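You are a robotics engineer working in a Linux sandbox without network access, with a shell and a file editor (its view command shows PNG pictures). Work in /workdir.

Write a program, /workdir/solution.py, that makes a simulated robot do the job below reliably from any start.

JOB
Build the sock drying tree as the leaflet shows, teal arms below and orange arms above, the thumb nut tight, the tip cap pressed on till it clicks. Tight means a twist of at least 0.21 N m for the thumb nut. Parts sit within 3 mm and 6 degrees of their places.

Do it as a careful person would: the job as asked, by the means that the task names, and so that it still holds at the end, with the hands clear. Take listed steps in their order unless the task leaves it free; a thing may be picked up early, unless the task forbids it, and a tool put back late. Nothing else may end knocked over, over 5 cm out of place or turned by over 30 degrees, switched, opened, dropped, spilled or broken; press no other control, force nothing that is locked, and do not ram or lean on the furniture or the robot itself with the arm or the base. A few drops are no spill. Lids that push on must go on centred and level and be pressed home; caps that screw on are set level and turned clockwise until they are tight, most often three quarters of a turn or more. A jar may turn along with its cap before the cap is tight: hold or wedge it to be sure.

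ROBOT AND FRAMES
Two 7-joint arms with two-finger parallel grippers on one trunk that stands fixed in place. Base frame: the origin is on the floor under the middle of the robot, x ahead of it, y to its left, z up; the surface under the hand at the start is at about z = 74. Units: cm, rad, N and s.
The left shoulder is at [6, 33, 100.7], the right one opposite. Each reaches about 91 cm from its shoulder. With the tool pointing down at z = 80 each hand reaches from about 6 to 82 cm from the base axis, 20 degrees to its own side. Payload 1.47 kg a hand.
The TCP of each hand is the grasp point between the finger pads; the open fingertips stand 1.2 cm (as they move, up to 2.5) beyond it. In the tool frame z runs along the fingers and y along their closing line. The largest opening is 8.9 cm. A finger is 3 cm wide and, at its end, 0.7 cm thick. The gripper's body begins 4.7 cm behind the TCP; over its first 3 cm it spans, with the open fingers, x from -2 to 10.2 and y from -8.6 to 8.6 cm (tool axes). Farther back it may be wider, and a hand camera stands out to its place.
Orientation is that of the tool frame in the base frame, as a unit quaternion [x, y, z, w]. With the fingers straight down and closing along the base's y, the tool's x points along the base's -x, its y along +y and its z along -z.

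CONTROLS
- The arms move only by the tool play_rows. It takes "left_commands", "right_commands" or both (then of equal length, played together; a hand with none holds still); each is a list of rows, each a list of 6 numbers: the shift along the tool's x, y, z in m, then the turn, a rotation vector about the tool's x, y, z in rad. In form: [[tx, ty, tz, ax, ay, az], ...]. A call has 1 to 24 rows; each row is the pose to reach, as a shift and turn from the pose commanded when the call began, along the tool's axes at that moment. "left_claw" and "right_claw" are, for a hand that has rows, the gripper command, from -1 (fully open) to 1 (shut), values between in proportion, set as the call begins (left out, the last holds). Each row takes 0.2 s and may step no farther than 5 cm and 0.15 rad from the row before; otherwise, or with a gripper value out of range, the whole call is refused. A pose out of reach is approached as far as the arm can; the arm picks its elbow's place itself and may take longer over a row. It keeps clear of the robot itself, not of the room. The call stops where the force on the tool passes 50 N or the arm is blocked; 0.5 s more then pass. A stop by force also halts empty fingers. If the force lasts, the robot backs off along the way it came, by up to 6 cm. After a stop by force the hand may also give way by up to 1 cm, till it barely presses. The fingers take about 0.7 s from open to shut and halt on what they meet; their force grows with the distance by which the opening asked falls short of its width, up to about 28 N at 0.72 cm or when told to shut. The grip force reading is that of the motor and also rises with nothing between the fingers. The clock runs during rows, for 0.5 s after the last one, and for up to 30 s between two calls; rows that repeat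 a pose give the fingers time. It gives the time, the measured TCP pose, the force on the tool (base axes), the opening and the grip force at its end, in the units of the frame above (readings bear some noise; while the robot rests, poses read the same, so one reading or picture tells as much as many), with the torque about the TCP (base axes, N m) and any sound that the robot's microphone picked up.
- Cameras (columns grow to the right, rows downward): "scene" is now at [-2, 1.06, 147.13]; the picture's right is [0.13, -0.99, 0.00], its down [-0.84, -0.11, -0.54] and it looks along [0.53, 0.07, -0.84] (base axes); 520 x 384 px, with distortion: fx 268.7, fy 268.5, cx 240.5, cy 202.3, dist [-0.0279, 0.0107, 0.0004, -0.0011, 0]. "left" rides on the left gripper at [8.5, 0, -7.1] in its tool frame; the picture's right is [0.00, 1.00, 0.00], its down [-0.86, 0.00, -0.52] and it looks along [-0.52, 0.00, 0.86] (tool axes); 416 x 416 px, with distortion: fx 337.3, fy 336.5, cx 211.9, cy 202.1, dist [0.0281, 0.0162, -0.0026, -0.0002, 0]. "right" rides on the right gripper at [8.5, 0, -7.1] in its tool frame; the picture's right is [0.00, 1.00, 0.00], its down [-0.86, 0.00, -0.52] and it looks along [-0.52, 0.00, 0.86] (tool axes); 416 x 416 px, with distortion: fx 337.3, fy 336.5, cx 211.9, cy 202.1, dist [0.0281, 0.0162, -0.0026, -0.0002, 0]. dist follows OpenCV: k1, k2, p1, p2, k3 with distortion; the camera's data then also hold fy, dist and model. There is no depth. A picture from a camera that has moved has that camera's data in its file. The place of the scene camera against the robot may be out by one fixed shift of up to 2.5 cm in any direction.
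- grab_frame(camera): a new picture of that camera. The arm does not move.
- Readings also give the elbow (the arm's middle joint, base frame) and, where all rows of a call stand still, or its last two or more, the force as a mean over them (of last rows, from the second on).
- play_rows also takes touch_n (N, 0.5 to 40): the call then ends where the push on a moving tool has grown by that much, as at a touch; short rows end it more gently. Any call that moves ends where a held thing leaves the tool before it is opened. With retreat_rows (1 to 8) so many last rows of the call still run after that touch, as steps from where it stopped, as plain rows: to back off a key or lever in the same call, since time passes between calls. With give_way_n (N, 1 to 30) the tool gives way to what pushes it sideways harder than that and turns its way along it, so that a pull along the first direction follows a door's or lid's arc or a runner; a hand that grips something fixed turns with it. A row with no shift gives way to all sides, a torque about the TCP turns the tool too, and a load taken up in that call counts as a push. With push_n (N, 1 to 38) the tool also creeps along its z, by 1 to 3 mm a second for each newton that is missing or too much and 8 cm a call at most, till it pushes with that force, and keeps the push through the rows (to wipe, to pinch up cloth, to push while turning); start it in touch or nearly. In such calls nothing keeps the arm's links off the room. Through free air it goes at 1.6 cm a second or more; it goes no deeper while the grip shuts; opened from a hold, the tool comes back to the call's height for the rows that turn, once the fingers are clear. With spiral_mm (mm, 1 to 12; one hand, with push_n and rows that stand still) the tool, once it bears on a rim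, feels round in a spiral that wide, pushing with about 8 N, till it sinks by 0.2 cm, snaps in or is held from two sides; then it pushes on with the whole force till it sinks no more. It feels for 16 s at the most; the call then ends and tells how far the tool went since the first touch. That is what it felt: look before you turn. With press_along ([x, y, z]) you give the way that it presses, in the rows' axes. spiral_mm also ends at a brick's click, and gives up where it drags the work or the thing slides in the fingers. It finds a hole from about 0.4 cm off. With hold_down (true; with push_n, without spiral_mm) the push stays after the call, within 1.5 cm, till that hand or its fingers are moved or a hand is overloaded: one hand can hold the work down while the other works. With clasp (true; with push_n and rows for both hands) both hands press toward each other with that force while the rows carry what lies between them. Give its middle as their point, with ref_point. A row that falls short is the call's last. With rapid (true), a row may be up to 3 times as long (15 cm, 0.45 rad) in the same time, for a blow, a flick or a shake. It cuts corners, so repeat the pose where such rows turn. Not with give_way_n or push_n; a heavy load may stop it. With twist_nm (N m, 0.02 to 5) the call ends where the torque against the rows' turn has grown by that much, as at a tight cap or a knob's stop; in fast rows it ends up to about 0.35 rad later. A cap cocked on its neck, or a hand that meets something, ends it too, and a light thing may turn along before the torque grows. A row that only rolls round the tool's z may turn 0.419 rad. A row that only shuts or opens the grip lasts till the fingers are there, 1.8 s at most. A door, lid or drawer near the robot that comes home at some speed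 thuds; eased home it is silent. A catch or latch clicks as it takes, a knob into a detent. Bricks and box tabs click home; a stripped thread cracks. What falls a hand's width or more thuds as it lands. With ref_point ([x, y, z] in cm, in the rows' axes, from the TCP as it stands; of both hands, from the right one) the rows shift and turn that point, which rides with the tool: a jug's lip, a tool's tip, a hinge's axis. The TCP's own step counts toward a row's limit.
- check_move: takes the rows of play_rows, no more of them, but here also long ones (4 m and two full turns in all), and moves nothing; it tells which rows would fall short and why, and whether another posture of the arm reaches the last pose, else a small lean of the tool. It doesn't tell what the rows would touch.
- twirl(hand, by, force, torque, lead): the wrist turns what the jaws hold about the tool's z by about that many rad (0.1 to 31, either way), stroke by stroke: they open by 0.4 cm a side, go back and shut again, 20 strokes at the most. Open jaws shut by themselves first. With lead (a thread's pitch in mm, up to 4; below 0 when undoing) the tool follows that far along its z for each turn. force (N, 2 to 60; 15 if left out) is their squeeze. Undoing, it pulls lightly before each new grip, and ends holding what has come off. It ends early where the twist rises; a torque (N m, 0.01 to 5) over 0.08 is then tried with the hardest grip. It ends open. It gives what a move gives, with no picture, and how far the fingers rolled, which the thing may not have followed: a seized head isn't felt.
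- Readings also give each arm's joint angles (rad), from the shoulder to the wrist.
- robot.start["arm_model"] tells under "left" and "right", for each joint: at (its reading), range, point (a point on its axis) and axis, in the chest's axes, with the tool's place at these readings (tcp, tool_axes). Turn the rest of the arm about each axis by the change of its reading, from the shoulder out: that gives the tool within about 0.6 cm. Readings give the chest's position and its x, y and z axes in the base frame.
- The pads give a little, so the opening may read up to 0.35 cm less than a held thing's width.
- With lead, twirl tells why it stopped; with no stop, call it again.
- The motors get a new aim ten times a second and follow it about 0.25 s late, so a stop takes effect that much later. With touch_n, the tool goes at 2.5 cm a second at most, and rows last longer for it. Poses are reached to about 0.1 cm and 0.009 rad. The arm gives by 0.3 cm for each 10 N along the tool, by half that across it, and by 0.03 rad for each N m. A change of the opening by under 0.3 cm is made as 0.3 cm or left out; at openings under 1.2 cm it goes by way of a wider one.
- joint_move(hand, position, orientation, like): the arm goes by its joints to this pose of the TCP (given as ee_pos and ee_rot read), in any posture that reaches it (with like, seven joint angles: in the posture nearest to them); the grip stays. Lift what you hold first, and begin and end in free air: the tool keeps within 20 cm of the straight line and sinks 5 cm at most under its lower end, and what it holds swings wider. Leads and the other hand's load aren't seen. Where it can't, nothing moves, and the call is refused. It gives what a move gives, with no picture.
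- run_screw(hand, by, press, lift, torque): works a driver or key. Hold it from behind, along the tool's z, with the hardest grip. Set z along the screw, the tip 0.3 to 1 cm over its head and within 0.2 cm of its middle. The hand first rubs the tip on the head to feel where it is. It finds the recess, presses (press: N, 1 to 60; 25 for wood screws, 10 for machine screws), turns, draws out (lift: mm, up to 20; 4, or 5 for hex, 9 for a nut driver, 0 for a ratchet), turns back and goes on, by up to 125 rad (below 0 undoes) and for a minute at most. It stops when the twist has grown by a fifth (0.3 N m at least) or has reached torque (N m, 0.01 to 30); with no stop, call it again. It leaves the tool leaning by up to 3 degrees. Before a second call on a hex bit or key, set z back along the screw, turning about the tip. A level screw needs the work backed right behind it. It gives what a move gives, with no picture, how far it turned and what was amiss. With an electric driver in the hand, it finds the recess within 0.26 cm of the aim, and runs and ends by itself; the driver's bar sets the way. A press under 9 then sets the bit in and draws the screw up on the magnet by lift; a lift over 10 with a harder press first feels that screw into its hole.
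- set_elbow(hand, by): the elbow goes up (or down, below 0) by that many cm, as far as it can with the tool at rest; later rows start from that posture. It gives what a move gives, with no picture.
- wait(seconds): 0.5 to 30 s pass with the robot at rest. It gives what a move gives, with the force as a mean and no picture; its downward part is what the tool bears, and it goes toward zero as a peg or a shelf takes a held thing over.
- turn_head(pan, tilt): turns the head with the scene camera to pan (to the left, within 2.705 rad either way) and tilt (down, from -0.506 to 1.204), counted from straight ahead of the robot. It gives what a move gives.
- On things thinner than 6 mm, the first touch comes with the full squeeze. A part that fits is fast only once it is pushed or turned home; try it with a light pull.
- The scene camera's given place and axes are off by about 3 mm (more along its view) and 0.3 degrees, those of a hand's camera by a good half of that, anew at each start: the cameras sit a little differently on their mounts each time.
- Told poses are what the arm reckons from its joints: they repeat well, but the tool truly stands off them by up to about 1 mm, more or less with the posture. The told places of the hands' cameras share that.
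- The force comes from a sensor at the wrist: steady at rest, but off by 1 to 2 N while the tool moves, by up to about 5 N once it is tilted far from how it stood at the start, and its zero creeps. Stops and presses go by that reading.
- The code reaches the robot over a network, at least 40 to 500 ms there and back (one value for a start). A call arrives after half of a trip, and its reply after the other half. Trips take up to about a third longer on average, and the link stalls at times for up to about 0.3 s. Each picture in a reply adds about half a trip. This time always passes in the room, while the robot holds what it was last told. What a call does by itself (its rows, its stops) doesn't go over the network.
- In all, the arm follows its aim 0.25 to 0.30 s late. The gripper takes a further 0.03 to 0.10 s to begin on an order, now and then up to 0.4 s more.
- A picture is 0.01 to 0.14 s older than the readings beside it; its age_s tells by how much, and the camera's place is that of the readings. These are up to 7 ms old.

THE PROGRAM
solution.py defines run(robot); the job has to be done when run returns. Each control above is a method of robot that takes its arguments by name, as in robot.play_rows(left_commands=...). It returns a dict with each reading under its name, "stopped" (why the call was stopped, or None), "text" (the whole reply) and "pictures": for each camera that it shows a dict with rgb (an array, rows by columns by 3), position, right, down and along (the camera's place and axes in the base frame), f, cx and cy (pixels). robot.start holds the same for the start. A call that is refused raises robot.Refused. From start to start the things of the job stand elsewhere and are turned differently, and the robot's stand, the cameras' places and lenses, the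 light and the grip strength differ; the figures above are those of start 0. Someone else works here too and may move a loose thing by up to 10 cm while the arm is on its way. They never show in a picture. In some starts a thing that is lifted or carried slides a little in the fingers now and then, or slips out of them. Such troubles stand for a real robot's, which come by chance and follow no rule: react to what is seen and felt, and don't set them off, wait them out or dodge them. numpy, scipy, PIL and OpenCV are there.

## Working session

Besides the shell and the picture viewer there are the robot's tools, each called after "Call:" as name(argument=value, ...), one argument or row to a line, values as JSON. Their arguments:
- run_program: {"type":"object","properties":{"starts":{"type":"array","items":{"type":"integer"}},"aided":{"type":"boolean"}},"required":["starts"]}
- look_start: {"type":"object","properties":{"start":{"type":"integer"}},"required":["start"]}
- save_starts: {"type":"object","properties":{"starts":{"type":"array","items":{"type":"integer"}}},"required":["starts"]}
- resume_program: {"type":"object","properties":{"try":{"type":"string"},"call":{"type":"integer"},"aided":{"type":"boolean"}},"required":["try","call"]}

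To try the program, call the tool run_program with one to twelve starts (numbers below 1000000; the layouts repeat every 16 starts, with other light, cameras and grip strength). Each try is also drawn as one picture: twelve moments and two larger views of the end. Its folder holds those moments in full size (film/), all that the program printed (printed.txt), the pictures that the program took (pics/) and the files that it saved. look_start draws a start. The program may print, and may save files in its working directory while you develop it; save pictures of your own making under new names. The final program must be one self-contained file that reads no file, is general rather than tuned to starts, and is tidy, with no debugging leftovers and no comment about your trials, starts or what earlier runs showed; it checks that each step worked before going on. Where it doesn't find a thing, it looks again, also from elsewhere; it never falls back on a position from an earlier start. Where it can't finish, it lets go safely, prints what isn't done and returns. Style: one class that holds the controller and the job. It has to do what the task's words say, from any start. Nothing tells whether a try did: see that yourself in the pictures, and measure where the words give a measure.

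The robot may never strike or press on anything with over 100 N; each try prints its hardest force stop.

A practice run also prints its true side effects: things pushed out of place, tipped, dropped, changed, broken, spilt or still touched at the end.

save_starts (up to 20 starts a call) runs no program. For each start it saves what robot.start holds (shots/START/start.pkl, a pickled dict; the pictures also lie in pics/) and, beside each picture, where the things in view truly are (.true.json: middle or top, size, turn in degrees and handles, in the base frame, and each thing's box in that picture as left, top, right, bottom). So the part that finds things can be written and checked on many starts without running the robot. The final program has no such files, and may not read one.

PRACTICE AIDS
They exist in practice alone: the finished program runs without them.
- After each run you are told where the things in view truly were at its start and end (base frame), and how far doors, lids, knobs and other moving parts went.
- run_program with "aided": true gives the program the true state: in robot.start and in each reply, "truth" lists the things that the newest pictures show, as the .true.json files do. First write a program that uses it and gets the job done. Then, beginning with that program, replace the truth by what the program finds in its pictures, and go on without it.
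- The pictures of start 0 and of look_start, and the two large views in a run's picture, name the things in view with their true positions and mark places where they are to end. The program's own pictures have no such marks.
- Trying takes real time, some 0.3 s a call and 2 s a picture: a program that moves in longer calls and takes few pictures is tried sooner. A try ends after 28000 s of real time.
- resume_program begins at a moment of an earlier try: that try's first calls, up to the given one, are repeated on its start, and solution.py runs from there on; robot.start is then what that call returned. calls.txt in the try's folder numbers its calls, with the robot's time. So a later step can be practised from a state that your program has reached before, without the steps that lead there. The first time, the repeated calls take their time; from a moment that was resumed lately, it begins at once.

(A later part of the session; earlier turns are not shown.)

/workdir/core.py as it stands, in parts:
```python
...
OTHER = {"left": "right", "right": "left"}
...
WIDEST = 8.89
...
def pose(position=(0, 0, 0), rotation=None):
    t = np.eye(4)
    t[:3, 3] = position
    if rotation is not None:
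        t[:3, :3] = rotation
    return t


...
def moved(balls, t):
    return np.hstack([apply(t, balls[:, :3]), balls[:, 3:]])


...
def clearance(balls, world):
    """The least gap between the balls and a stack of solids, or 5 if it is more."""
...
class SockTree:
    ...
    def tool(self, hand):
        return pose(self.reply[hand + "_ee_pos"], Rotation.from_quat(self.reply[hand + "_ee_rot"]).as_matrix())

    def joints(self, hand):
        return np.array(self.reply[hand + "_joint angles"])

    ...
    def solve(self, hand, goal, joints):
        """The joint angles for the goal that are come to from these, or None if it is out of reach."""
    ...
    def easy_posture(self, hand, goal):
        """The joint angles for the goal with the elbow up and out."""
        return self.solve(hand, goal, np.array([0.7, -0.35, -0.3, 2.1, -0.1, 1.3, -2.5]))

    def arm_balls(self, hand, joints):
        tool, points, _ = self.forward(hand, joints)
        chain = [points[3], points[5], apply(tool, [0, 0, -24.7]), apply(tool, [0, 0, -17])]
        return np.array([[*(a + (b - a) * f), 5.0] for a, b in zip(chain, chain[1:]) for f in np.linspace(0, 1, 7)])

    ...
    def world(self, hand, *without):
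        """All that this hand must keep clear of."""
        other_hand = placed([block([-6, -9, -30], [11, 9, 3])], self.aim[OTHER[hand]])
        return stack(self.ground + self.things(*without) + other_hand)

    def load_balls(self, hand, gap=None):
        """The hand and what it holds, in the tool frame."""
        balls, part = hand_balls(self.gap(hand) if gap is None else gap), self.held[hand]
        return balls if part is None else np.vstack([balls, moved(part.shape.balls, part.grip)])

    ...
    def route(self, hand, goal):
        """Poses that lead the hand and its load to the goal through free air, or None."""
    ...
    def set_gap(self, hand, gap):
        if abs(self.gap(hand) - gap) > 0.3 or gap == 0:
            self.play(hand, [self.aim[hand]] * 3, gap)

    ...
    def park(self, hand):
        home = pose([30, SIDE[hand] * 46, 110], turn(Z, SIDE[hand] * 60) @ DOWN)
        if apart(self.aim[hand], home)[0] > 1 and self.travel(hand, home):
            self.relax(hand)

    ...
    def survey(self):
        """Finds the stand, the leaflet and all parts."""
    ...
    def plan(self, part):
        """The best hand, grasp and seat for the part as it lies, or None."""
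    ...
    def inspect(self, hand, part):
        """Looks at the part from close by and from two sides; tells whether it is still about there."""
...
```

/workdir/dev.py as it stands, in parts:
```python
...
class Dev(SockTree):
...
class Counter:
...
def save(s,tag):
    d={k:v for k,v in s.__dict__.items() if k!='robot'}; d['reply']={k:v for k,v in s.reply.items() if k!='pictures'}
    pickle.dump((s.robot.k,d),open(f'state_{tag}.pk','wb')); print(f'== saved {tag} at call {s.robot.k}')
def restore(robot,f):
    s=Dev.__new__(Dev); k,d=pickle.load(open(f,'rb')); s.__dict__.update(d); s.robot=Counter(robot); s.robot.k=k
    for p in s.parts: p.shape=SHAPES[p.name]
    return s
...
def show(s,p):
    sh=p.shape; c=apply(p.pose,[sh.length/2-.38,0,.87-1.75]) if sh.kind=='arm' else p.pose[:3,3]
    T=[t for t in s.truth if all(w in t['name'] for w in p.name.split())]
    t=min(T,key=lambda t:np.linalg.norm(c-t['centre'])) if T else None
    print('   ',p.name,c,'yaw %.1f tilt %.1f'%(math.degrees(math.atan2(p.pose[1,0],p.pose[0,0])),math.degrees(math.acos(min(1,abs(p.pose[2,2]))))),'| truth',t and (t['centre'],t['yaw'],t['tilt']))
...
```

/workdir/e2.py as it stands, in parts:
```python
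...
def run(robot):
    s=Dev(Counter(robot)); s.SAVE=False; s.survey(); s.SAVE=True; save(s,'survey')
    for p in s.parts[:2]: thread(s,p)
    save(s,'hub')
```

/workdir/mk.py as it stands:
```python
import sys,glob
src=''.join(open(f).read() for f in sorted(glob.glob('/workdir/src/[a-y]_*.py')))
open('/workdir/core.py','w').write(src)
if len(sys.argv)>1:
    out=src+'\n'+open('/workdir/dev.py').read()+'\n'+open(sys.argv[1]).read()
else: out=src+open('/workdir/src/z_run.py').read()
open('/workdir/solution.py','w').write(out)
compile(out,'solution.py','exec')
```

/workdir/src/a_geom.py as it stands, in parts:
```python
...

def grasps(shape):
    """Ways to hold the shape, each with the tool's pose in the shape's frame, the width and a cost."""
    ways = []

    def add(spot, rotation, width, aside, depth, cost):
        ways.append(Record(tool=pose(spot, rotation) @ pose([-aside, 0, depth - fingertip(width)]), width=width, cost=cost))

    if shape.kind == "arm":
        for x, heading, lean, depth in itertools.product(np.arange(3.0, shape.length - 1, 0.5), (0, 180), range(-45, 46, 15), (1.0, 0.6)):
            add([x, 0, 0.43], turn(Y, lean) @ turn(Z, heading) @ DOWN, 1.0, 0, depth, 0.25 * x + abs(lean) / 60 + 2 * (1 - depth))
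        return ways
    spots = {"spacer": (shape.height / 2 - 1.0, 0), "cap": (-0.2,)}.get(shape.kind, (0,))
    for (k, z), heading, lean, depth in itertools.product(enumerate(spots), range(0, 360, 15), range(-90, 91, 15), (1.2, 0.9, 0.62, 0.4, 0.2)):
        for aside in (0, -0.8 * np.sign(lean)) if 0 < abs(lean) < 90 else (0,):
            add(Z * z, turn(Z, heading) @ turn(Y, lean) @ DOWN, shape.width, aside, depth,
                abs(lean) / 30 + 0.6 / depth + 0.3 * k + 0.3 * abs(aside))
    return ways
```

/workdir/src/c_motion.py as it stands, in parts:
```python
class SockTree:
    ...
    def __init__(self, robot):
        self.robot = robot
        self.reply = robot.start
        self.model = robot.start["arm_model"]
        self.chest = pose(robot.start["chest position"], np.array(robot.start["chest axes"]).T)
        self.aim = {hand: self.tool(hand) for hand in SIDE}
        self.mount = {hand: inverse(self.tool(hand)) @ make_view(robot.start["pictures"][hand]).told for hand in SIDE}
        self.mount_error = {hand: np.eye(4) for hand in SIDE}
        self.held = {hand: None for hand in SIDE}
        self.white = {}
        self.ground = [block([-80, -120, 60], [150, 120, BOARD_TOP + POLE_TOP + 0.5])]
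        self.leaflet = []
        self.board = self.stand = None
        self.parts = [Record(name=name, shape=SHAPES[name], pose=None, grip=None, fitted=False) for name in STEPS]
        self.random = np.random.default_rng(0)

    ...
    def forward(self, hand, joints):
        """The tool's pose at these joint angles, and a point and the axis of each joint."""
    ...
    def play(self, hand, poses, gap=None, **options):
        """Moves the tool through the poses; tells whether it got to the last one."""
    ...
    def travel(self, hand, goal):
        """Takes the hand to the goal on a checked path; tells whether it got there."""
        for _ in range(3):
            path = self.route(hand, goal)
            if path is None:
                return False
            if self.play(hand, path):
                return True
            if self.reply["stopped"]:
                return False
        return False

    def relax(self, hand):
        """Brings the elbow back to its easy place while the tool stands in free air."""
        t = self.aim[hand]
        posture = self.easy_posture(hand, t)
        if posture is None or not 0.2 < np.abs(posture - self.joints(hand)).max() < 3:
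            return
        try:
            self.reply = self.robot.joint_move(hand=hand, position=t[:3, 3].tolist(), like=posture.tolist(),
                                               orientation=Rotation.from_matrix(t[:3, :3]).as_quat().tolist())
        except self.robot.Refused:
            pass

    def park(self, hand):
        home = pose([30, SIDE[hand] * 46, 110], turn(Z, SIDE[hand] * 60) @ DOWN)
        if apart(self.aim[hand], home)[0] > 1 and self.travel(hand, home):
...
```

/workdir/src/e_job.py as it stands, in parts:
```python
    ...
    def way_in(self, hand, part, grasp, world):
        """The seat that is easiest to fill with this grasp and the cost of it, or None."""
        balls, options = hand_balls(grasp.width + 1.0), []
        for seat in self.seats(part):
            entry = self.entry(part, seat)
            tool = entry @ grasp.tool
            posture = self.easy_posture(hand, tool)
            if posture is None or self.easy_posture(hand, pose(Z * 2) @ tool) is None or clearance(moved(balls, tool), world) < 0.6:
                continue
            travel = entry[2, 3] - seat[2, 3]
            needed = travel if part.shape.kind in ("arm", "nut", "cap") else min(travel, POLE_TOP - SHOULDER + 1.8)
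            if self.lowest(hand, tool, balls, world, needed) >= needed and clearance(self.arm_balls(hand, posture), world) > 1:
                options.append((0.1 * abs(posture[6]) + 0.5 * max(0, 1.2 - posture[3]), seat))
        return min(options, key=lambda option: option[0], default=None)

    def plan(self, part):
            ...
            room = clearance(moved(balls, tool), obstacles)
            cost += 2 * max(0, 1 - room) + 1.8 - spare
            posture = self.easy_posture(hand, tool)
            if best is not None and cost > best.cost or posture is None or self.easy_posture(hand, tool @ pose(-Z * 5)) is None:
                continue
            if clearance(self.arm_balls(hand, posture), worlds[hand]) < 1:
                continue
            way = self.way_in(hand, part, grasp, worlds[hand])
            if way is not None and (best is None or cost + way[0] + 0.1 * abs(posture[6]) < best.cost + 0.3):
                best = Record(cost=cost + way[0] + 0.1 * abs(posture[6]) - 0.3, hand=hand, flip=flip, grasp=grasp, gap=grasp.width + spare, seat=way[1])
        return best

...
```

```bash
cd /workdir && cat src/b_vision.py
```

```text
# ------------------------------------------------------------------ vision

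def make_view(picture):
    axes = np.array([picture[key] for key in ("right", "down", "along")], float).T
    told = pose(picture["position"], Rotation.from_matrix(axes).as_matrix())
    return Record(told=told, frame=told, focus=np.array([picture["f"], picture.get("fy", picture["f"])]),
                  centre=np.array([picture["cx"], picture["cy"]]), bend=np.array(picture.get("dist", np.zeros(5)), float),
                  image=cv2.GaussianBlur(np.asarray(picture["rgb"], np.float32), (0, 0), 0.6), fingers=[], hand=None)


def project(view, points):
    q = apply(inverse(view.frame), points)
    depth = np.maximum(q[..., 2], 0.5)
    x, y = q[..., 0] / depth, q[..., 1] / depth
    k1, k2, p1, p2, k3 = view.bend
    r2 = np.minimum(x * x + y * y, 2.0)
    gain = 1 + r2 * (k1 + r2 * (k2 + r2 * k3))
    bent = [x * gain + 2 * p1 * x * y + p2 * (r2 + 2 * x * x), y * gain + 2 * p2 * x * y + p1 * (r2 + 2 * y * y)]
    return np.stack(bent, -1) * view.focus + view.centre


def sight_lines(view, pixels):
    matrix = np.array([[view.focus[0], 0, view.centre[0]], [0, view.focus[1], view.centre[1]], [0, 0, 1]])
    flat = cv2.undistortPoints(np.asarray(pixels, float).reshape(-1, 1, 2), matrix, view.bend)[:, 0]
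    return unit(np.hstack([flat, np.ones((len(flat), 1))]) @ view.frame[:3, :3].T)


def on_level(view, pixels, z):
    """The points at height z that the pixels show."""
    lines, eye = sight_lines(view, pixels), view.frame[:3, 3]
    return eye + lines * (z - eye[2]) / np.minimum(lines[:, 2:], -1e-3)


def inside(view, pixels, border=0):
    return ((pixels > border) & (pixels < np.array(view.image.shape[1::-1]) - 1 - border)).all(-1)


def sample(image, pixels):
    pixels = pixels.astype(np.float32)
    return cv2.remap(image, pixels[..., 0], pixels[..., 1], cv2.INTER_CUBIC, borderMode=cv2.BORDER_REPLICATE)


def contour(shape, eye):
    """The shape's edges and limbs that the eye sees: points, tangents, outward normals, and which are outline."""
    p, tangent, a, b, bevel = np.split(shape.edges, [3, 6, 9, 12], axis=1)
    sight = unit(eye - p)
    facing_a, facing_b = (a * sight).sum(1), (b * sight).sum(1)
    outline = facing_a * facing_b < 0
    normal = unit(np.cross(tangent, sight))
    normal *= np.where((normal * np.where(outline[:, None], a + b, b)).sum(1) < 0, -1, 1)[:, None]
    p = p + bevel * np.where(outline[:, None], normal, unit(a + b))
    keep = outline | ((facing_a > 0.1) & (facing_b > 0.1))
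    pieces = [[column[keep] for column in (p, tangent, normal, outline, unit(a + b))]]
    r, z, nr, nz = shape.profile.T
    cosine = (r * nr + (z - eye[2]) * nz) / (nr * max(math.hypot(eye[0], eye[1]), 1e-6))
    ok = np.abs(cosine) < 1
    for sign in (-1, 1):
        angle = math.atan2(eye[1], eye[0]) + sign * np.arccos(cosine[ok])
        out = np.stack([np.cos(angle), np.sin(angle), 0 * angle], 1)
        q, m = out * r[ok, None] + Z * z[ok, None], out * nr[ok, None] + Z * nz[ok, None]
        pieces.append([q, unit(np.cross(m, eye - q)), m, np.ones(len(q), bool), m])
    p, tangent, normal, outline, lift = (np.concatenate(column) for column in zip(*pieces))
    seen = ~hidden(p + 0.06 * lift, eye, shape.solids)
    return p[seen], tangent[seen], normal[seen], outline[seen]


def expected_edges(view, shape, t, screens):
    """Where the picture should show the edges of the shape at pose t."""
    eye = view.frame[:3, 3]
    p, tangent, out, outline = contour(shape, apply(inverse(t), eye))
    pixels = project(view, apply(t, p))
    along = unit(project(view, apply(t, p + 0.01 * tangent)) - pixels)
    normal = along[:, ::-1] * [1, -1]
    normal *= np.sign(((project(view, apply(t, p + 0.01 * out)) - pixels) * normal).sum(1))[:, None]
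    ok = inside(view, pixels, 4)
    ok[ok] = ~hidden(apply(t, p[ok]), eye, [*view.fingers, *screens])
    return Record(points=p[ok], pixels=pixels[ok], along=along[ok], normal=normal[ok], outline=outline[ok])


def find_edges(view, shape, t, reach, screens):
    """Adds to the expected edges how far off, in pixels, the picture's edges lie, and how clear they are."""
    e = expected_edges(view, shape, t, screens)
    e.offset = e.weight = np.zeros(0)
    if len(e.points):
        s = np.arange(-reach - 1, reach + 1.1, 0.5)
        line = e.pixels[:, None] + s[None, :, None] * e.normal[:, None]
        profile = sum(sample(view.image, line + k * e.along[:, None]) for k in (-1, 0, 1)) / 3
        slope = np.linalg.norm(profile[:, 2:] - profile[:, :-2], axis=2)
        peaks = (slope[:, 1:-1] >= slope[:, 2:]) & (slope[:, 1:-1] > slope[:, :-2])
        score = peaks * slope[:, 1:-1] * np.exp(-(s[2:-2] / reach) ** 2)
        k, rows = score.argmax(1) + 1, np.arange(len(score))
        before, top, after = slope[rows, k - 1], slope[rows, k], slope[rows, k + 1]
        e.weight = np.clip((top - 2) / 8, 0, 1) * (score.max(1) > 0)
        e.offset = np.where(e.weight > 0, s[k + 1] + 0.25 * (before - after) / np.minimum(before - 2 * top + after, -1e-9), 0)
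    return e


def fit(views, shape, guess, spread, reaches=(6, 4, 3, 2, 1.5), screens=(), mount_spread=(1e-6, 1e-6), about=None):
    """Fits the shape's edges to the views.

    spread tells how far the guess may be off (cm, degrees), along and about its own axes or those of the pose about.
    mount_spread tells the same of the views' camera on its mount, which is then fitted too.
    """
    spread = np.concatenate([spread[:3], np.radians(spread[3:]), [mount_spread[0]] * 3, [math.radians(mount_spread[1])] * 3,
                             [0.025] * 3 * len(views)])
    about = guess if about is None else about
    x, frames, local = np.zeros(len(spread)), [v.frame for v in views], inverse(about) @ guess
    for reach in reaches:
        axes = about @ step_pose(x[:6])
        t = axes @ local
        rows, found = [], []
        for k, (view, frame) in enumerate(zip(views, frames)):
            shift = slice(12 + 3 * k, 15 + 3 * k)
            view.frame = pose(x[shift]) @ frame @ step_pose(x[6:12])
            e = find_edges(view, shape, t, reach, screens)
            world = apply(t, e.points)
            slope = np.stack([((project(view, world + 0.01 * axis) - e.pixels) * e.normal).sum(1) / 0.01 for axis in (X, Y, Z)], 1)
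            own, seen = slope @ axes[:3, :3], slope @ view.frame[:3, :3]
            row = np.zeros((len(world), len(x)))
            row[:, :12] = np.hstack([own, np.cross(apply(local, e.points), own), -seen,
                                     -np.cross(apply(inverse(view.frame), world), seen)])
            row[:, shift] = -slope
            rows.append(row)
            found.append(e)
            view.frame = frame
        jacobian = np.vstack(rows)
        offset, weight = (np.concatenate([getattr(e, key) for e in found]) for key in ("offset", "weight"))
        change = np.zeros(len(x))
        for scale in (reach / 1.5, reach / 3, reach / 5, reach / 5):
            trust = weight / (1 + ((offset - jacobian @ change) / scale) ** 2) / max(0.6, reach / 3) ** 2
            normal = jacobian.T @ (jacobian * trust[:, None]) + np.diag(spread ** -2)
            change = np.linalg.solve(normal, jacobian.T @ (trust * offset) - x / spread ** 2)
        x += change
    agree = (weight > 0.15) & (np.abs(offset - jacobian @ change) < 0.7)
    return Record(pose=about @ step_pose(x[:6]) @ local, mount=step_pose(x[6:12]), count=len(agree),
                  match=agree.sum() / max(len(agree), 1), error=np.sqrt(np.diag(np.linalg.inv(normal))[:6]))


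def find_foot(view):
    """The rough place of the foot, a grey disc on the wooden board, or None."""
    xs, ys = np.arange(15, 80, 0.5), np.arange(-45, 45, 0.5)
    grid = np.stack([*np.meshgrid(xs, ys, indexing="ij"), np.full((len(xs), len(ys)), BOARD_TOP + 1.5)], -1)
    pixels = project(view, grid)
    colour = np.log(sample(view.image, pixels).clip(0) + 5)
    warmth = (colour[..., 0] - colour[..., 2]) * inside(view, pixels)
    radius = np.hypot(*np.mgrid[-13:13.1:0.5, -13:13.1:0.5])
    disc, around = radius < 8, (radius > 9) & (radius < 12.5)
    score = cv2.filter2D(warmth, -1, around / around.sum() - disc / disc.sum(), borderType=cv2.BORDER_REPLICATE)
    best = np.unravel_index(score.argmax(), score.shape)
    return np.array([*grid[best][:2], BOARD_TOP]) if score[best] > 0.25 else None


# Each tint is a stretch in the plane of log(red / green) and log(blue / green).
TINTS = {"teal": ((-1.4, 0.0), (-0.36, 0.03)), "table": ((-0.33, -0.14), (-0.2, -0.2)), "neutral": ((-0.05, 0.08), (0.05, -0.07)),
         "wood": ((0.05, -0.3), (0.34, -0.5)), "orange": ((0.52, -0.5), (0.7, -1.2)), "yellow": ((0.18, -0.8), (0.27, -1.4))}
CUBE = np.array(list(itertools.product((-1, 1), repeat=3)))
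CAN = np.array([[math.cos(a), math.sin(a), z] for a in np.arange(20) * math.pi / 10 for z in (-1, 1)])


def sort_colours(view, white):
    """Gives the view a mask for each colour."""
    colour = np.log((cv2.GaussianBlur(view.image, (0, 0), 0.6) + 1) / (white + 1)).astype(np.float32)
    tint, light = colour[..., [0, 2]] - colour[..., 1:2], colour.mean(-1)
    distances = []
    for a, b in np.array(list(TINTS.values()), np.float32):
        along = (((tint - a) @ (b - a)) / ((b - a) @ (b - a))).clip(0, 1)
        distances.append(((tint - a - along[..., None] * (b - a)) ** 2).sum(-1))
    nearest = np.argmin(distances, 0)
    view.masks = {name: nearest == k for k, name in enumerate(TINTS)}
    neutral = view.masks["neutral"]
    view.masks.update(white=neutral & (light > -1.1), grey=neutral & (light > -1.5), black=neutral & (light < -0.55))


def silhouette(view, solids, grow=0.0):
    mask = np.zeros(view.image.shape[:2], np.uint8)
    for s in solids:
        pixels = project(view, apply(s.frame, (CAN if s.round else CUBE) * (s.half + grow)))
        cv2.fillConvexPoly(mask, cv2.convexHull(np.round(pixels * 8).astype(np.int32)), 1, shift=3)
    return mask > 0


def evidence(view, colour, screens):
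    """An image that is 1 where the colour shows, -1 where another does, and 0 where known things stand."""
    return np.where(view.masks[colour], 1, -1).astype(np.int8) * ~silhouette(view, [*view.fingers, *screens], 0.15)


def votes(views, images, points):
    """The sum of the evidence for each point, and the number of views that see it."""
    total, count = np.zeros((2, *points.shape[:-1]), np.float32)
    for view, image in zip(views, images):
        pixels = project(view, points)
        ok = inside(view, pixels)
        column, row = np.round(pixels[ok]).astype(int).T
        total[ok] += image[row, column]
        count[ok] += image[row, column] != 0
    return total, count


def coverage(views, images, shape, t):
    """How much of the shape's outline is filled with its colour, how much is seen (cm2), and how much colour lies around."""
    filled = seen = spilt = around = 1e-6
    for view, image in zip(views, images):
        area = (np.linalg.norm(t[:3, 3] - view.frame[:3, 3]) / view.focus[0]) ** 2
        solids = placed(shape.solids, t)
        body, whole = silhouette(view, solids[:2], -0.06), silhouette(view, solids, 0.15)
        rim, clips = image[silhouette(view, solids[:2], 0.6) & ~whole], image[whole & ~body]
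        filled += area * ((image[body] > 0).sum() + 0.25 * (clips > 0).sum())
        seen += area * ((image[body] != 0).sum() + 0.1 * (clips != 0).sum())
        spilt, around = spilt + area * (rim > 0).sum(), around + area * (rim != 0).sum()
    return filled / seen, seen, spilt / around


def floor_plan(views, images, low, high):
    """Seen from above between two corners: the places, how surely the colour stands on each, and how high."""
    xs, ys, zs = np.arange(low[0], high[0], 0.4), np.arange(low[1], high[1], 0.4), TABLE_TOP + np.arange(0.5, 5.6, 0.6)
    grid = np.stack(np.meshgrid(xs, ys, zs, indexing="ij"), -1).astype(np.float32)
    total, count = votes(views, images, grid)
    return grid[:, :, 0, :2], (total / (count + 0.6)).max(2).clip(0)


def footprints(places, plan, length, width, count):
    """The likeliest middles and headings of a bar in the plan, or of a disc if it has no length."""
    reach = round((max(length, width) / 2 + 1.2) / 0.4)
    u, v = np.mgrid[-reach:reach + 1, -reach:reach + 1] * 0.4
    headings, scores = np.arange(0, 180, 5 if length else 180), []
    for a in np.radians(headings):
        along, across = np.abs(u * math.cos(a) + v * math.sin(a)), np.abs(v * math.cos(a) - u * math.sin(a))
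        outside = np.maximum(along - length / 2, across - width / 2) if length else np.hypot(u, v) - width / 2
        body, rim = (0.5 - outside / 0.4).clip(0, 1), (outside > 0.4) & (outside < 1.2)
        scores.append(cv2.filter2D(plan, -1, body / body.sum() - 0.8 * rim / rim.sum(), borderType=cv2.BORDER_CONSTANT))
    best, heading, found = np.max(scores, 0), headings[np.argmax(scores, 0)], []
    while len(found) < count and best.max() > 0.15:
        cell = np.unravel_index(best.argmax(), best.shape)
        found.append((places[cell], heading[cell]))
        best[np.linalg.norm(places - places[cell], axis=2) < 2.0] = 0
    return found


def look_alikes(shape):
    """Turns of the shape that leave its outline much the same."""
    if shape.kind == "arm":
        middle = pose([shape.length / 2 - 0.38, 0, 0.43])
        return [middle @ spin(Z, a) @ spin(X, b) @ inverse(middle) for a in (0, 180) for b in (0, 90, 180, 270)]
    if shape.kind == "hub":
        return [spin(Z, a) for a in range(0, 90, 15)]
    if shape.kind == "cap":
        return [np.eye(4), spin(X, 180)] + [spin(Z, a) @ spin(X, 90) for a in range(0, 360, 45)]
    return [np.eye(4)]


def resting_poses(shape, places, plan):
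    """For each likely place in the plan, the poses in which the shape may rest there."""
    if shape.kind == "arm":
        ways = [pose([0.38 - shape.length / 2, 0, -0.43]) @ change for change in look_alikes(shape)]
        for place, heading in footprints(places, plan, shape.length, 1.1, 3):
            yield [pose([*place, z], turn(Z, heading) @ turn(Y, pitch)) @ way
                   for z in TABLE_TOP + np.arange(0.5, 5.6, 0.4) for pitch in range(-21, 22, 7) for way in ways]
        return
    leans = [np.eye(3)] + [turn(turn(Z, a) @ X, lean) for lean in (14, 25, 37) for a in range(0, 360, 45)]
    for place, _ in footprints(places, plan, 0, shape.width, 3):
        yield [pose([*place, z + shape.height / 2], lean) for z in (TABLE_TOP, 74.7, BOARD_TOP, 76.0)
               for lean in (leans if shape.height < 2 else leans[:1])]
    if shape.height > 2:
        for place, heading in footprints(places, plan, shape.height, shape.width, 2):
            yield [pose([*place, z + shape.width / 2], turn(Z, heading) @ turn(Y, 90)) for z in (TABLE_TOP, BOARD_TOP)]


def likelihood(views, images, shape, t, ground):
    """Near 1 if the shape at pose t matches its colour in the views and rests on the ground."""
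    filled, seen, spilt = coverage(views, images, shape, t)
    gap = clearance(moved(shape.balls, t), ground)
    sunk, afloat, overturned = np.clip(-gap - 0.3, 0, 0.8), np.clip(gap - 0.3, 0, 0.5), t[2, 2] < -0.7
    return (filled - spilt) * min(1, seen / 2) - 0.5 * sunk - 0.3 * afloat - 0.08 * overturned


def best_views(views, images, points, count=5):
    """The few views that show the points best, from different sides."""
    total = [votes([view], [image], points)[1].mean() for view, image in zip(views, images)]
    lines = np.array([view.frame[:3, 3] - points.mean(0) for view in views])
    worth, chosen = np.array(total) / np.linalg.norm(lines, axis=1), []
    while len(chosen) < count and worth.max() > 0:
        chosen.append(worth.argmax())
        worth = worth * np.linalg.norm(unit(lines) - unit(lines[chosen[-1]]), axis=1).clip(0, 0.6)
    return [views[k] for k in chosen], [images[k] for k in chosen]


def search(views, shape, low, high, screens, ground):
    """The best fit of the shape between two corners of the table, or None if nothing looks like it."""
    all_images = [evidence(view, shape.colour, screens) for view in views]
    core, found = shape.balls[shape.balls[:, 3] > 0.8 * shape.balls[:, 3].max(), :3], []

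    def judge(guess, spread, reaches):
        result = fit(near, shape, guess, spread, reaches, screens)
        result.score = likelihood(near, images, shape, result.pose, ground) + 0.5 * result.match
        return result

    for guesses in resting_poses(shape, *floor_plan(views, all_images, low, high)):
        total, count = votes(views, all_images, np.array([apply(t, core) for t in guesses]))
        guesses = [guesses[k] for k in np.argsort(-total.sum(1) / (count.sum(1) + len(core)))[:50]]
        near, images = best_views(views, all_images, apply(guesses[0], core))
        if not near:
            continue
        guesses.sort(key=lambda t: -likelihood(near, images, shape, t, ground))
        starts = guesses[:2] + [t for t in guesses[2:] if t[2, 2] > 0.999][:1]
        rough = max((judge(t, [0.5, 0.5, 0.5, 6, 6, 6], (7, 5, 3, 2)) for t in starts), key=lambda r: r.score)
        if rough.score > 0.4:
            found += [judge(rough.pose @ change, [0.3, 0.3, 0.3, 6, 6, 10], (4, 3, 2, 1.5)) for change in look_alikes(shape)]
        if any(result.score > 1.2 for result in found):
            break
    return max((result for result in found if result.score > 0.8), key=lambda r: r.score, default=None)


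def find_leaflet(views, foot, screens):
    """The leaflet's pose, found by where it covers the table behind the board."""
    images = [evidence(view, "table", screens) for view in views]
    heights, widths = np.arange(2, 16, 2), np.linspace(-20, 20, 15)
    within, without = ([[0, y, -rim] for y in widths] + [[0, side * (21 + rim), z] for side in (1, -1) for z in heights] for rim in (-1, 1))
    points = apply(LEAFLET.lean, within + without)
    guesses = [pose([foot[0] + x, foot[1] + y, TABLE_TOP + 0.48], turn(Z, a))
               for x in range(17, 29) for y in range(-18, 19) for a in range(-12, 13, 3)]
    total = votes(views, images, np.array([apply(t, points) for t in guesses]))[0]
    guess = guesses[(total[:, len(within):].sum(1) - total[:, :len(within)].sum(1)).argmax()]
    return fit(views, LEAFLET, guess, [1, 1, 0.05, 0.05, 0.05, 2], (10, 6, 4, 2), screens).pose


def tray_white(views, stand):
    """The colour in which these views show the foot's grey tray."""
    points = apply(stand, [turn(Z, a) @ [5, 0, 1] for a in range(0, 360, 10)])
    colours = [sample(view.image, pixels[None])[0][inside(view, pixels)] for view in views for pixels in [project(view, points)]]
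    return np.median(np.vstack(colours), 0)
```

```bash
cd /workdir && ls runs/011_start20 runs/011_start20/pics | head -60; cat runs/011_start20/printed.txt | tail -30; tail -22 runs/011_start20/calls.txt | cut -c1-260; cat data.py; cat t6.py
```

```text
runs/011_start20:
021_right.pkl
022_right.pkl
calls.txt
film
film.png
pics
printed.txt
solution.py
state_survey.pk

runs/011_start20/pics:
000_left.json
000_left.png
000_right.json
000_right.png
000_scene.json
000_scene.png
010_scene.json
010_scene.png
012_left.json
012_left.png
015_left.json
015_left.png
017_left.json
017_left.png
020_left.json
020_left.png
022_left.json
022_left.png
025_left.json
025_left.png
027_left.json
027_left.png
030_left.json
030_left.png
032_left.json
032_left.png
035_left.json
035_left.png
040_right.json
040_right.png
042_right.json
042_right.png
045_right.json
045_right.png
047_right.json
047_right.png
050_right.json
050_right.png
052_right.json
052_right.png
055_right.json
055_right.png
057_right.json
057_right.png
060_right.json
060_right.png
062_right.json
062_right.png
== saved survey at call 51
    long spacer [66.21 -7.09 77.67] yaw 0.0 tilt 0.1 | truth ([66.2, -7.1, 77.7], -31.0, 0)
picked False [0.   0.   4.03] 123.3 [66.07, -7.1, 91.05] F [0.0, 0.4, 0.3] T [-0.05, 0.0, 0.01] gap 4.65 0.0  []
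Traceback (most recent call last):
  File "solution.py", line 1125, in run
    for p in s.parts[:2]: thread(s,p)
                          ~~~~~~^^^^^
  File "solution.py", line 1108, in thread
    print('travel',s.travel(h,pose(Z*2)@entry@inverse(p.grip)))
                                              ~~~~~~~^^^^^^^^
  File "solution.py", line 47, in inverse
    return pose(-t[:3, :3].T @ t[:3, 3], t[:3, :3].T)
                 ~^^^^^^^^
TypeError: 'NoneType' object is not subscriptable
36 59.6 s grab_frame
37 62.0 s play_rows
38 62.1 s grab_frame
39 64.8 s play_rows
40 64.9 s grab_frame
41 68.7 s play_rows
42 68.9 s grab_frame
43 72.9 s play_rows
44 73.0 s grab_frame
45 75.5 s play_rows
46 75.6 s grab_frame
47 78.0 s play_rows
48 78.2 s grab_frame
49 81.4 s play_rows
50 81.6 s grab_frame
51 84.0 s play_rows
52 114.6 s play_rows
53 115.9 s play_rows
54 116.1 s grab_frame
55 120.9 s play_rows
56 121.0 s grab_frame
57 123.3 s play_rows
from core import *
import pickle,glob,json
np.set_printoptions(suppress=True,precision=2,linewidth=220)
def loadview(f):
    p=pickle.load(open(f,'rb')); v=make_view(p); v.frame=p['frame']; v.hand=p['hand']; v.fingers=p['fingers']; v.tool=p['tool']; v.truth=p['truth']; v.name=f; v.rgb=p['rgb']; v.saved=p
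    return v
def survey(n):
    d=glob.glob(f'runs/*_start{n}')[0]; cal=pickle.load(open(d+'/cal.pk','rb'))
    vs=[loadview(f) for f in sorted(glob.glob(d+'/*.pkl'))]
    for v in vs:
        if v.hand: v.frame=v.told@cal['err'][v.hand]
    return vs,cal,json.load(open(f'shots/{n%16}/pics/000_scene.true.json'))['things']
def sheet(ims,f='v/a.png',W=1600):
    rows=[];cur=[];w=0
    for i in ims:
        if w+i.shape[1]>W and cur: rows.append(cur);cur=[];w=0
        cur.append(i);w+=i.shape[1]
    rows.append(cur); out=[]
    for r in rows:
        H=max(i.shape[0] for i in r); out.append(np.hstack([np.pad(i,((0,H-i.shape[0]),(0,0),(0,0))) for i in r]))
    W=max(a.shape[1] for a in out)
    cv2.imwrite(f,np.vstack([np.pad(a,((0,0),(0,W-a.shape[1]),(0,0))) for a in out]))
def overlay(view,items,sc=3,pad=15,crop=True,gamma=.75):
    px=[expected_edges(view,s,t,()).pixels for s,t in items]; allp=np.vstack(px) if px else np.zeros((0,2))
    H,W=view.image.shape[:2]
    if crop and len(allp): lo=np.clip(allp.min(0)-pad,0,[W,H]).astype(int);hi=np.clip(allp.max(0)+pad,0,[W,H]).astype(int)
    else: lo=np.array([0,0]);hi=np.array([W,H])
    im=(255*(view.rgb[lo[1]:hi[1],lo[0]:hi[0],::-1]/255)**gamma).astype(np.uint8)
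    im=cv2.resize(im,None,fx=sc,fy=sc,interpolation=cv2.INTER_CUBIC)
    for q in allp:
        c=(q-lo+0.5)*sc-0.5; cv2.circle(im,(int(c[0]*16),int(c[1]*16)),10,(0,0,255),-1,cv2.LINE_AA,4)
    return np.ascontiguousarray(im[::-1,::-1]) if view.hand else im
from data import *
import sys,time
def desc(t):
    return f"tilt {math.degrees(math.acos(-t[2,2])):.0f} camaz {math.degrees(math.atan2(t[1,0],t[0,0])):.0f}"
for n in map(int,sys.argv[1:]):
    st=pickle.load(open(f'shots/{n%16}/start.pkl','rb')); s=SockTree(Record(start=st))
    cal=pickle.load(open(glob.glob(f'runs/*_start{n}')[0]+'/cal.pk','rb')); L,P=pickle.load(open(f'v/parts{n}.pk','rb'))
    s.stand=s.board=pose(cal['stand'][:3,3]); s.ground=placed(board_solids(),s.board); s.leaflet=placed(LEAFLET.solids,L)
    for h in SIDE: s.aim[h]=pose([30,SIDE[h]*46,110],turn(Z,SIDE[h]*60)@DOWN)
    for name,t in P: next(p for p in s.parts if p.name==name and p.pose is None).pose=t
    out=[];T=time.time()
    for p in s.parts:
        t0=time.time(); b=s.plan(p)
        if b is None: out.append(f'{p.name}: NONE {time.time()-t0:.1f}s'); p.pose=s.seats(p)[0]
        else:
            tool=p.pose@b.flip@b.grasp.tool; d=math.degrees(math.acos(-b.grasp.tool[2,2]))
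            if d>1 or b.cost>2.5 or time.time()-t0>2: out.append(f'{p.name}: {b.hand} c{b.cost:.1f} pick {desc(tool)} place {desc(b.seat@b.grasp.tool)} g{b.grasp.tool[:3,3]} {time.time()-t0:.1f}s')
            p.pose=b.seat
        p.fitted=True
    print(n,round(time.time()-T),'\n   '.join(['']+out),flush=True)
```

```bash
cd /workdir && cat > e3.py <<'EOF'
def run(robot):
    s=restore(robot,'/workdir/runs/011_start20/state_survey.pk'); p=s.parts[0]
    hand='right'; s.park(OTHER[hand]); s.set_gap(hand,WIDEST)
    t0=time.time(); views=s.inspect(hand,p); show(s,p); print(time.time()-t0)
    b=s.plan(p); print(b.hand,b.gap,time.time()-t0)
    goal=p.pose@b.flip@b.grasp.tool@pose(-Z*5); print(goal); print(s.aim[hand]); print(s.joints(hand), s.solve(hand,goal,s.joints(hand)), s.easy_posture(hand,goal))
    w=s.world(hand); print(clearance(moved(s.load_balls(hand,b.gap),goal),w),clearance(moved(s.load_balls(hand,b.gap),s.aim[hand]),w))
    print(s.leaflet[0].frame)
    s.set_gap(hand,b.gap)
    print(clearance(moved(s.load_balls(hand),goal),w), s.route(hand,goal) is None)
    print(clearance(s.arm_balls(hand,s.joints(hand)),w))
EOF
python3 mk.py e3.py
```

```text
(no output)
```

Call:
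resume_program(
  try="011_start20",
  call=51,
  aided=true,
)

```text
start 20: the program ran to its end; ended at 100 s after 6 calls; force stops 0; side effects: none; picture: runs/012_start20/film.png
truly, at the start (base frame, cm): long spacer middle [66.2, -7.1, 77.7], turned -31.0 degrees; teal hub middle [47.1, 37.5, 75.9], turned -82.0 degrees; teal clip arm middle [37.3, 23.3, 77.5], turned 90.0 degrees; teal clip arm middle [41.8, 23.3, 77.5], turned 90.0 degrees; teal clip arm middle [46.3, 23.3, 77.5], turned 90.0 degrees; teal clip arm middle [50.8, 23.3, 77.5], turned 90.0 degrees; lock disc middle [59.3, 22.7, 76.3], turned -90.0 degrees; short spacer middle [66.9, 0.4, 76.5], turned -127.0 degrees; orange hub middle [55.8, -36.2, 76.0], turned -149.0 degrees; orange clip arm middle [37.3, -25.3, 77.5], turned -90.0 degrees; orange clip arm middle [41.8, -25.3, 77.5], turned -90.0 degrees; orange clip arm middle [46.3, -25.3, 77.5], turned -90.0 degrees; orange clip arm middle [50.8, -25.3, 77.5], turned -90.0 degrees; lock disc middle [59.3, -26.3, 76.3], turned -90.0 degrees; thumb nut middle [35.2, -3.5, 75.9], turned -6.0 degrees; yellow tip cap middle [35.0, 5.0, 76.2], turned 171.0 degrees
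truly, at the end (base frame, cm): long spacer middle [66.2, -7.1, 77.7], turned -31.0 degrees; teal hub middle [47.1, 37.5, 75.9], turned -82.0 degrees; teal clip arm middle [37.3, 23.3, 77.5], turned 90.0 degrees; teal clip arm middle [41.8, 23.3, 77.5], turned 90.0 degrees; teal clip arm middle [46.3, 23.3, 77.5], turned 90.0 degrees; teal clip arm middle [50.8, 23.3, 77.5], turned 90.0 degrees; lock disc middle [59.3, 22.7, 76.3], turned -90.0 degrees; short spacer middle [66.9, 0.4, 76.5], turned -127.0 degrees; orange clip arm middle [37.3, -25.3, 77.5], turned -90.0 degrees; orange clip arm middle [41.8, -25.3, 77.5], turned -90.0 degrees; orange clip arm middle [46.3, -25.3, 77.5], turned -90.0 degrees; orange clip arm middle [50.8, -25.3, 77.5], turned -90.0 degrees; lock disc middle [59.3, -26.3, 76.3], turned -90.0 degrees; thumb nut middle [35.2, -3.5, 75.9], turned -6.0 degrees; yellow tip cap middle [35.0, 5.0, 76.2], turned 171.0 degrees; sock tree leaflet middle [81.7, 5.7, 87.3], turned -89.0 degrees
    long spacer [66.2  -7.09 77.7 ] yaw 0.0 tilt 0.0 | truth ([66.2, -7.1, 77.7], -31.0, 0)
13.217007637023926
right 4.6 13.491665601730347
[[-1.   -0.    0.   66.2 ]
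 [-0.    1.   -0.   -7.08]
 [-0.   -0.   -1.   86.73]
 [ 0.    0.    0.    1.  ]]
[[ 0.77 -0.64  0.02 66.05]
 [-0.64 -0.77 -0.01 -7.04]
 [ 0.02  0.   -1.   91.05]
 [ 0.    0.    0.    1.  ]]
[ 0.85  0.81 -0.71  1.21  0.5   1.29  0.86] None [ 0.61  0.76 -0.31  1.27  0.23  1.15 -2.86]
3.1866582783987503 5.0
[[ 0.87 -0.01  0.5  79.77]
 [ 0.01  1.    0.01  5.69]
 [-0.5  -0.    0.87 87.27]
 [ 0.    0.    0.    1.  ]]
3.2017711248462883 True
5.0
```

```bash
cd /workdir && python3 - <<'EOF'
import pickle
st=pickle.load(open('shots/0/start.pkl','rb'))
print(st['arm_model']['left']['range'],st['arm_model']['right']['range'])
import re
s=open('src/c_motion.py').read()
s=s.replace('''            path = self.route(hand, goal)
            if path is None:
                return False
            if self.play(hand, path):''','''            path = self.route(hand, goal)
            if path is None and self.relax(hand):
                path = self.route(hand, goal)
            if path is None:
                return False
            if self.play(hand, path):''')
s=s.replace('''        """Brings the elbow back to its easy place while the tool stands in free air."""
        t = self.aim[hand]
        posture = self.easy_posture(hand, t)
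        if posture is None or not 0.2 < np.abs(posture - self.joints(hand)).max() < 3:
            return
''','''        """Brings the elbow back to its easy place if there is room for it; tells whether it did."""
        t = self.aim[hand]
        posture = self.easy_posture(hand, t)
        if posture is None or not 0.2 < np.abs(posture - self.joints(hand)).max() < 3:
            return False
        world, load = self.world(hand), self.load_balls(hand)
        for q in np.linspace(self.joints(hand), posture, 12):
            if min(clearance(moved(load, self.forward(hand, q)[0]), world), clearance(self.arm_balls(hand, q), world)) < 2:
                return False
''')
s=s.replace('''        except self.robot.Refused:
            pass

    def park''','''        except self.robot.Refused:
            return False
        return True

    def park''')
open('src/c_motion.py','w').write(s)
s=open('src/e_job.py').read()
s=s.replace("options.append((0.1 * abs(posture[6]) + 0.5 * max(0, 1.2 - posture[3]), seat))","options.append((strain(posture), seat))")
s=s.replace("cost + way[0] + 0.1 * abs(posture[6]) < best.cost + 0.3","cost + way[0] + strain(posture) < best.cost + 0.3").replace("cost + way[0] + 0.1 * abs(posture[6]) - 0.3","cost + way[0] + strain(posture) - 0.3")
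open('src/e_job.py','w').write(s)
s=open('src/a_geom.py').read()
s=s.replace('''def grasps(shape):''','''def strain(posture):
    """A cost that grows as the wrist nears the end of its roll and as the arm stretches."""
    return 0.1 * abs(posture[6]) + 3 * max(0, abs(posture[6]) - 2.4) + 0.5 * max(0, 1.2 - posture[3])


def grasps(shape):''')
open('src/a_geom.py','w').write(s)
s=open('e2.py').read()
s=s.replace("s=Dev(Counter(robot)); s.SAVE=False; s.survey(); s.SAVE=True; save(s,'survey')","s=restore(robot,'/workdir/runs/011_start20/state_survey.pk'); s.SAVE=True")
open('e2.py','w').write(s)
EOF
python3 mk.py e2.py
```

```text
[[-3.05433, 3.05433], [-2.02458, 2.05949], [-3.05433, 3.05433], [-0.05236, 3.15905], [-3.05433, 3.05433], [-1.65806, 3.10669], [-3.05433, 3.05433]] [[-3.05433, 3.05433], [-2.02458, 2.05949], [-3.05433, 3.05433], [-0.05236, 3.15905], [-3.05433, 3.05433], [-1.65806, 3.10669], [-3.05433, 3.05433]]
```

Call:
resume_program(
  try="011_start20",
  call=51,
  aided=true,
)

```text
start 20: the program ran to its end; ended at 177 s after 45 calls; force stops 0; side effects: none; picture: runs/013_start20/film.png
truly, at the start (base frame, cm): long spacer middle [66.2, -7.1, 77.7], turned -31.0 degrees; teal hub middle [47.1, 37.5, 75.9], turned -82.0 degrees; teal clip arm middle [37.3, 23.3, 77.5], turned 90.0 degrees; teal clip arm middle [41.8, 23.3, 77.5], turned 90.0 degrees; teal clip arm middle [46.3, 23.3, 77.5], turned 90.0 degrees; teal clip arm middle [50.8, 23.3, 77.5], turned 90.0 degrees; lock disc middle [59.3, 22.7, 76.3], turned -90.0 degrees; short spacer middle [66.9, 0.4, 76.5], turned -127.0 degrees; orange hub middle [55.8, -36.2, 76.0], turned -149.0 degrees; orange clip arm middle [37.3, -25.3, 77.5], turned -90.0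 degrees; orange clip arm middle [41.8, -25.3, 77.5], turned -90.0 degrees; orange clip arm middle [46.3, -25.3, 77.5], turned -90.0 degrees; orange clip arm middle [50.8, -25.3, 77.5], turned -90.0 degrees; lock disc middle [59.3, -26.3, 76.3], turned -90.0 degrees; thumb nut middle [35.2, -3.5, 75.9], turned -6.0 degrees; yellow tip cap middle [35.0, 5.0, 76.2], turned 171.0 degrees
truly, at the end (base frame, cm): long spacer middle [49.8, -1.8, 81.9], turned 119.0 degrees; teal hub middle [49.8, -1.8, 86.5], turned 180.0 degrees; teal clip arm middle [37.3, 23.3, 77.5], turned 90.0 degrees; teal clip arm middle [41.8, 23.3, 77.5], turned 90.0 degrees; teal clip arm middle [46.3, 23.3, 77.5], turned 90.0 degrees; teal clip arm middle [50.8, 23.3, 77.5], turned 90.0 degrees; lock disc middle [59.3, 22.7, 76.3], turned -90.0 degrees; short spacer middle [66.9, 0.4, 76.5], turned -127.0 degrees; orange hub middle [55.8, -36.2, 76.0], turned -149.0 degrees; orange clip arm middle [37.3, -25.3, 77.5], turned -90.0 degrees; orange clip arm middle [41.8, -25.3, 77.5], turned -90.0 degrees; orange clip arm middle [46.3, -25.3, 77.5], turned -90.0 degrees; orange clip arm middle [50.8, -25.3, 77.5], turned -90.0 degrees; lock disc middle [59.3, -26.3, 76.3], turned -90.0 degrees; thumb nut middle [35.2, -3.5, 75.9], turned -6.0 degrees; yellow tip cap middle [35.0, 5.0, 76.2], turned 171.0 degrees
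    long spacer [66.21 -7.08 77.71] yaw 0.0 tilt 0.0 | truth ([66.2, -7.1, 77.7], -31.0, 0)
picked True [0.   0.   4.03] 109.6 [66.24, -7.15, 86.21] F [0.0, 0.0, 0.4] T [-0.01, -0.01, 0.01] gap 2.81 28.3  []
travel True
grip change [ 0.08  0.01 -0.09  0.22  0.1   0.  ] 0.9647058823529412 85 [0.03 0.02 0.03 0.   0.   0.  ]
stand [49.81 -1.79 75.2 ] [49.81 -1.78 75.19] 0.9729119638826185 443
== saved long_spacer_over at call 66
depth 12.9
down True 125.6 [49.9, -1.75, 95.31] F [0.2, 0.0, 0.0] T [-0.01, 0.02, 0.01] gap 2.81 27.6  []
  err [ 0.    0.05 12.9  -0.19 -0.21  0.09]
   truth long spacer [49.9, -1.8, 91.3] 119.0 0
open 127.4 [49.9, -1.75, 95.33] F [0.2, 0.2, 0.3] T [-0.02, 0.03, 0.01] gap 3.99 0.0  []
    long spacer [49.87 -1.81 81.9 ] yaw 150.0 tilt 0.2 | truth ([49.9, -1.8, 81.9], 118.0, 0)
0.9479166666666666
    teal hub [47.07 37.55 75.85] yaw 6.3 tilt 24.7 | truth ([47.1, 37.5, 75.9], -82.0, 24)
picked True [0.  0.  1.5] 158.7 [46.99, 38.15, 81.68] F [0.1, 0.5, 0.5] T [-0.02, 0.01, 0.0] gap 5.81 27.8  []
travel True
grip change [ 0.06 -0.01 -0.08 -0.28 -0.38 -0.08] 0.9230769230769231 156 [0.03 0.02 0.03 0.   0.   0.  ]
stand [49.79 -1.77 75.19] [49.81 -1.78 75.19] 0.8325358851674641 418
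== saved teal_hub_over at call 89
depth 7.5
down True 169.3 [49.83, -1.8, 95.21] F [-0.2, 0.1, -0.1] T [-0.02, -0.04, 0.01] gap 5.81 27.8  []
  err [ 0.04 -0.01  7.51  0.11  0.18  0.1 ]
   truth teal hub [49.8, -1.8, 93.8] -180.0 0
   truth teal clip arm [37.3, 23.3, 77.5] 90.0 0
   truth teal clip arm [41.8, 23.3, 77.5] 90.0 0
   truth teal clip arm [46.3, 23.3, 77.5] 90.0 0
   truth teal clip arm [50.8, 23.3, 77.5] 90.0 0
open 171.1 [49.8, -1.8, 95.22] F [0.0, 0.4, 0.2] T [-0.07, -0.01, 0.01] gap 6.96 0.1  []
    teal hub [49.79 -1.64 86.25] yaw -90.1 tilt 0.1 | truth ([49.8, -1.8, 86.5], 180.0, 0)
0.9661016949152542
== saved hub at call 96
```

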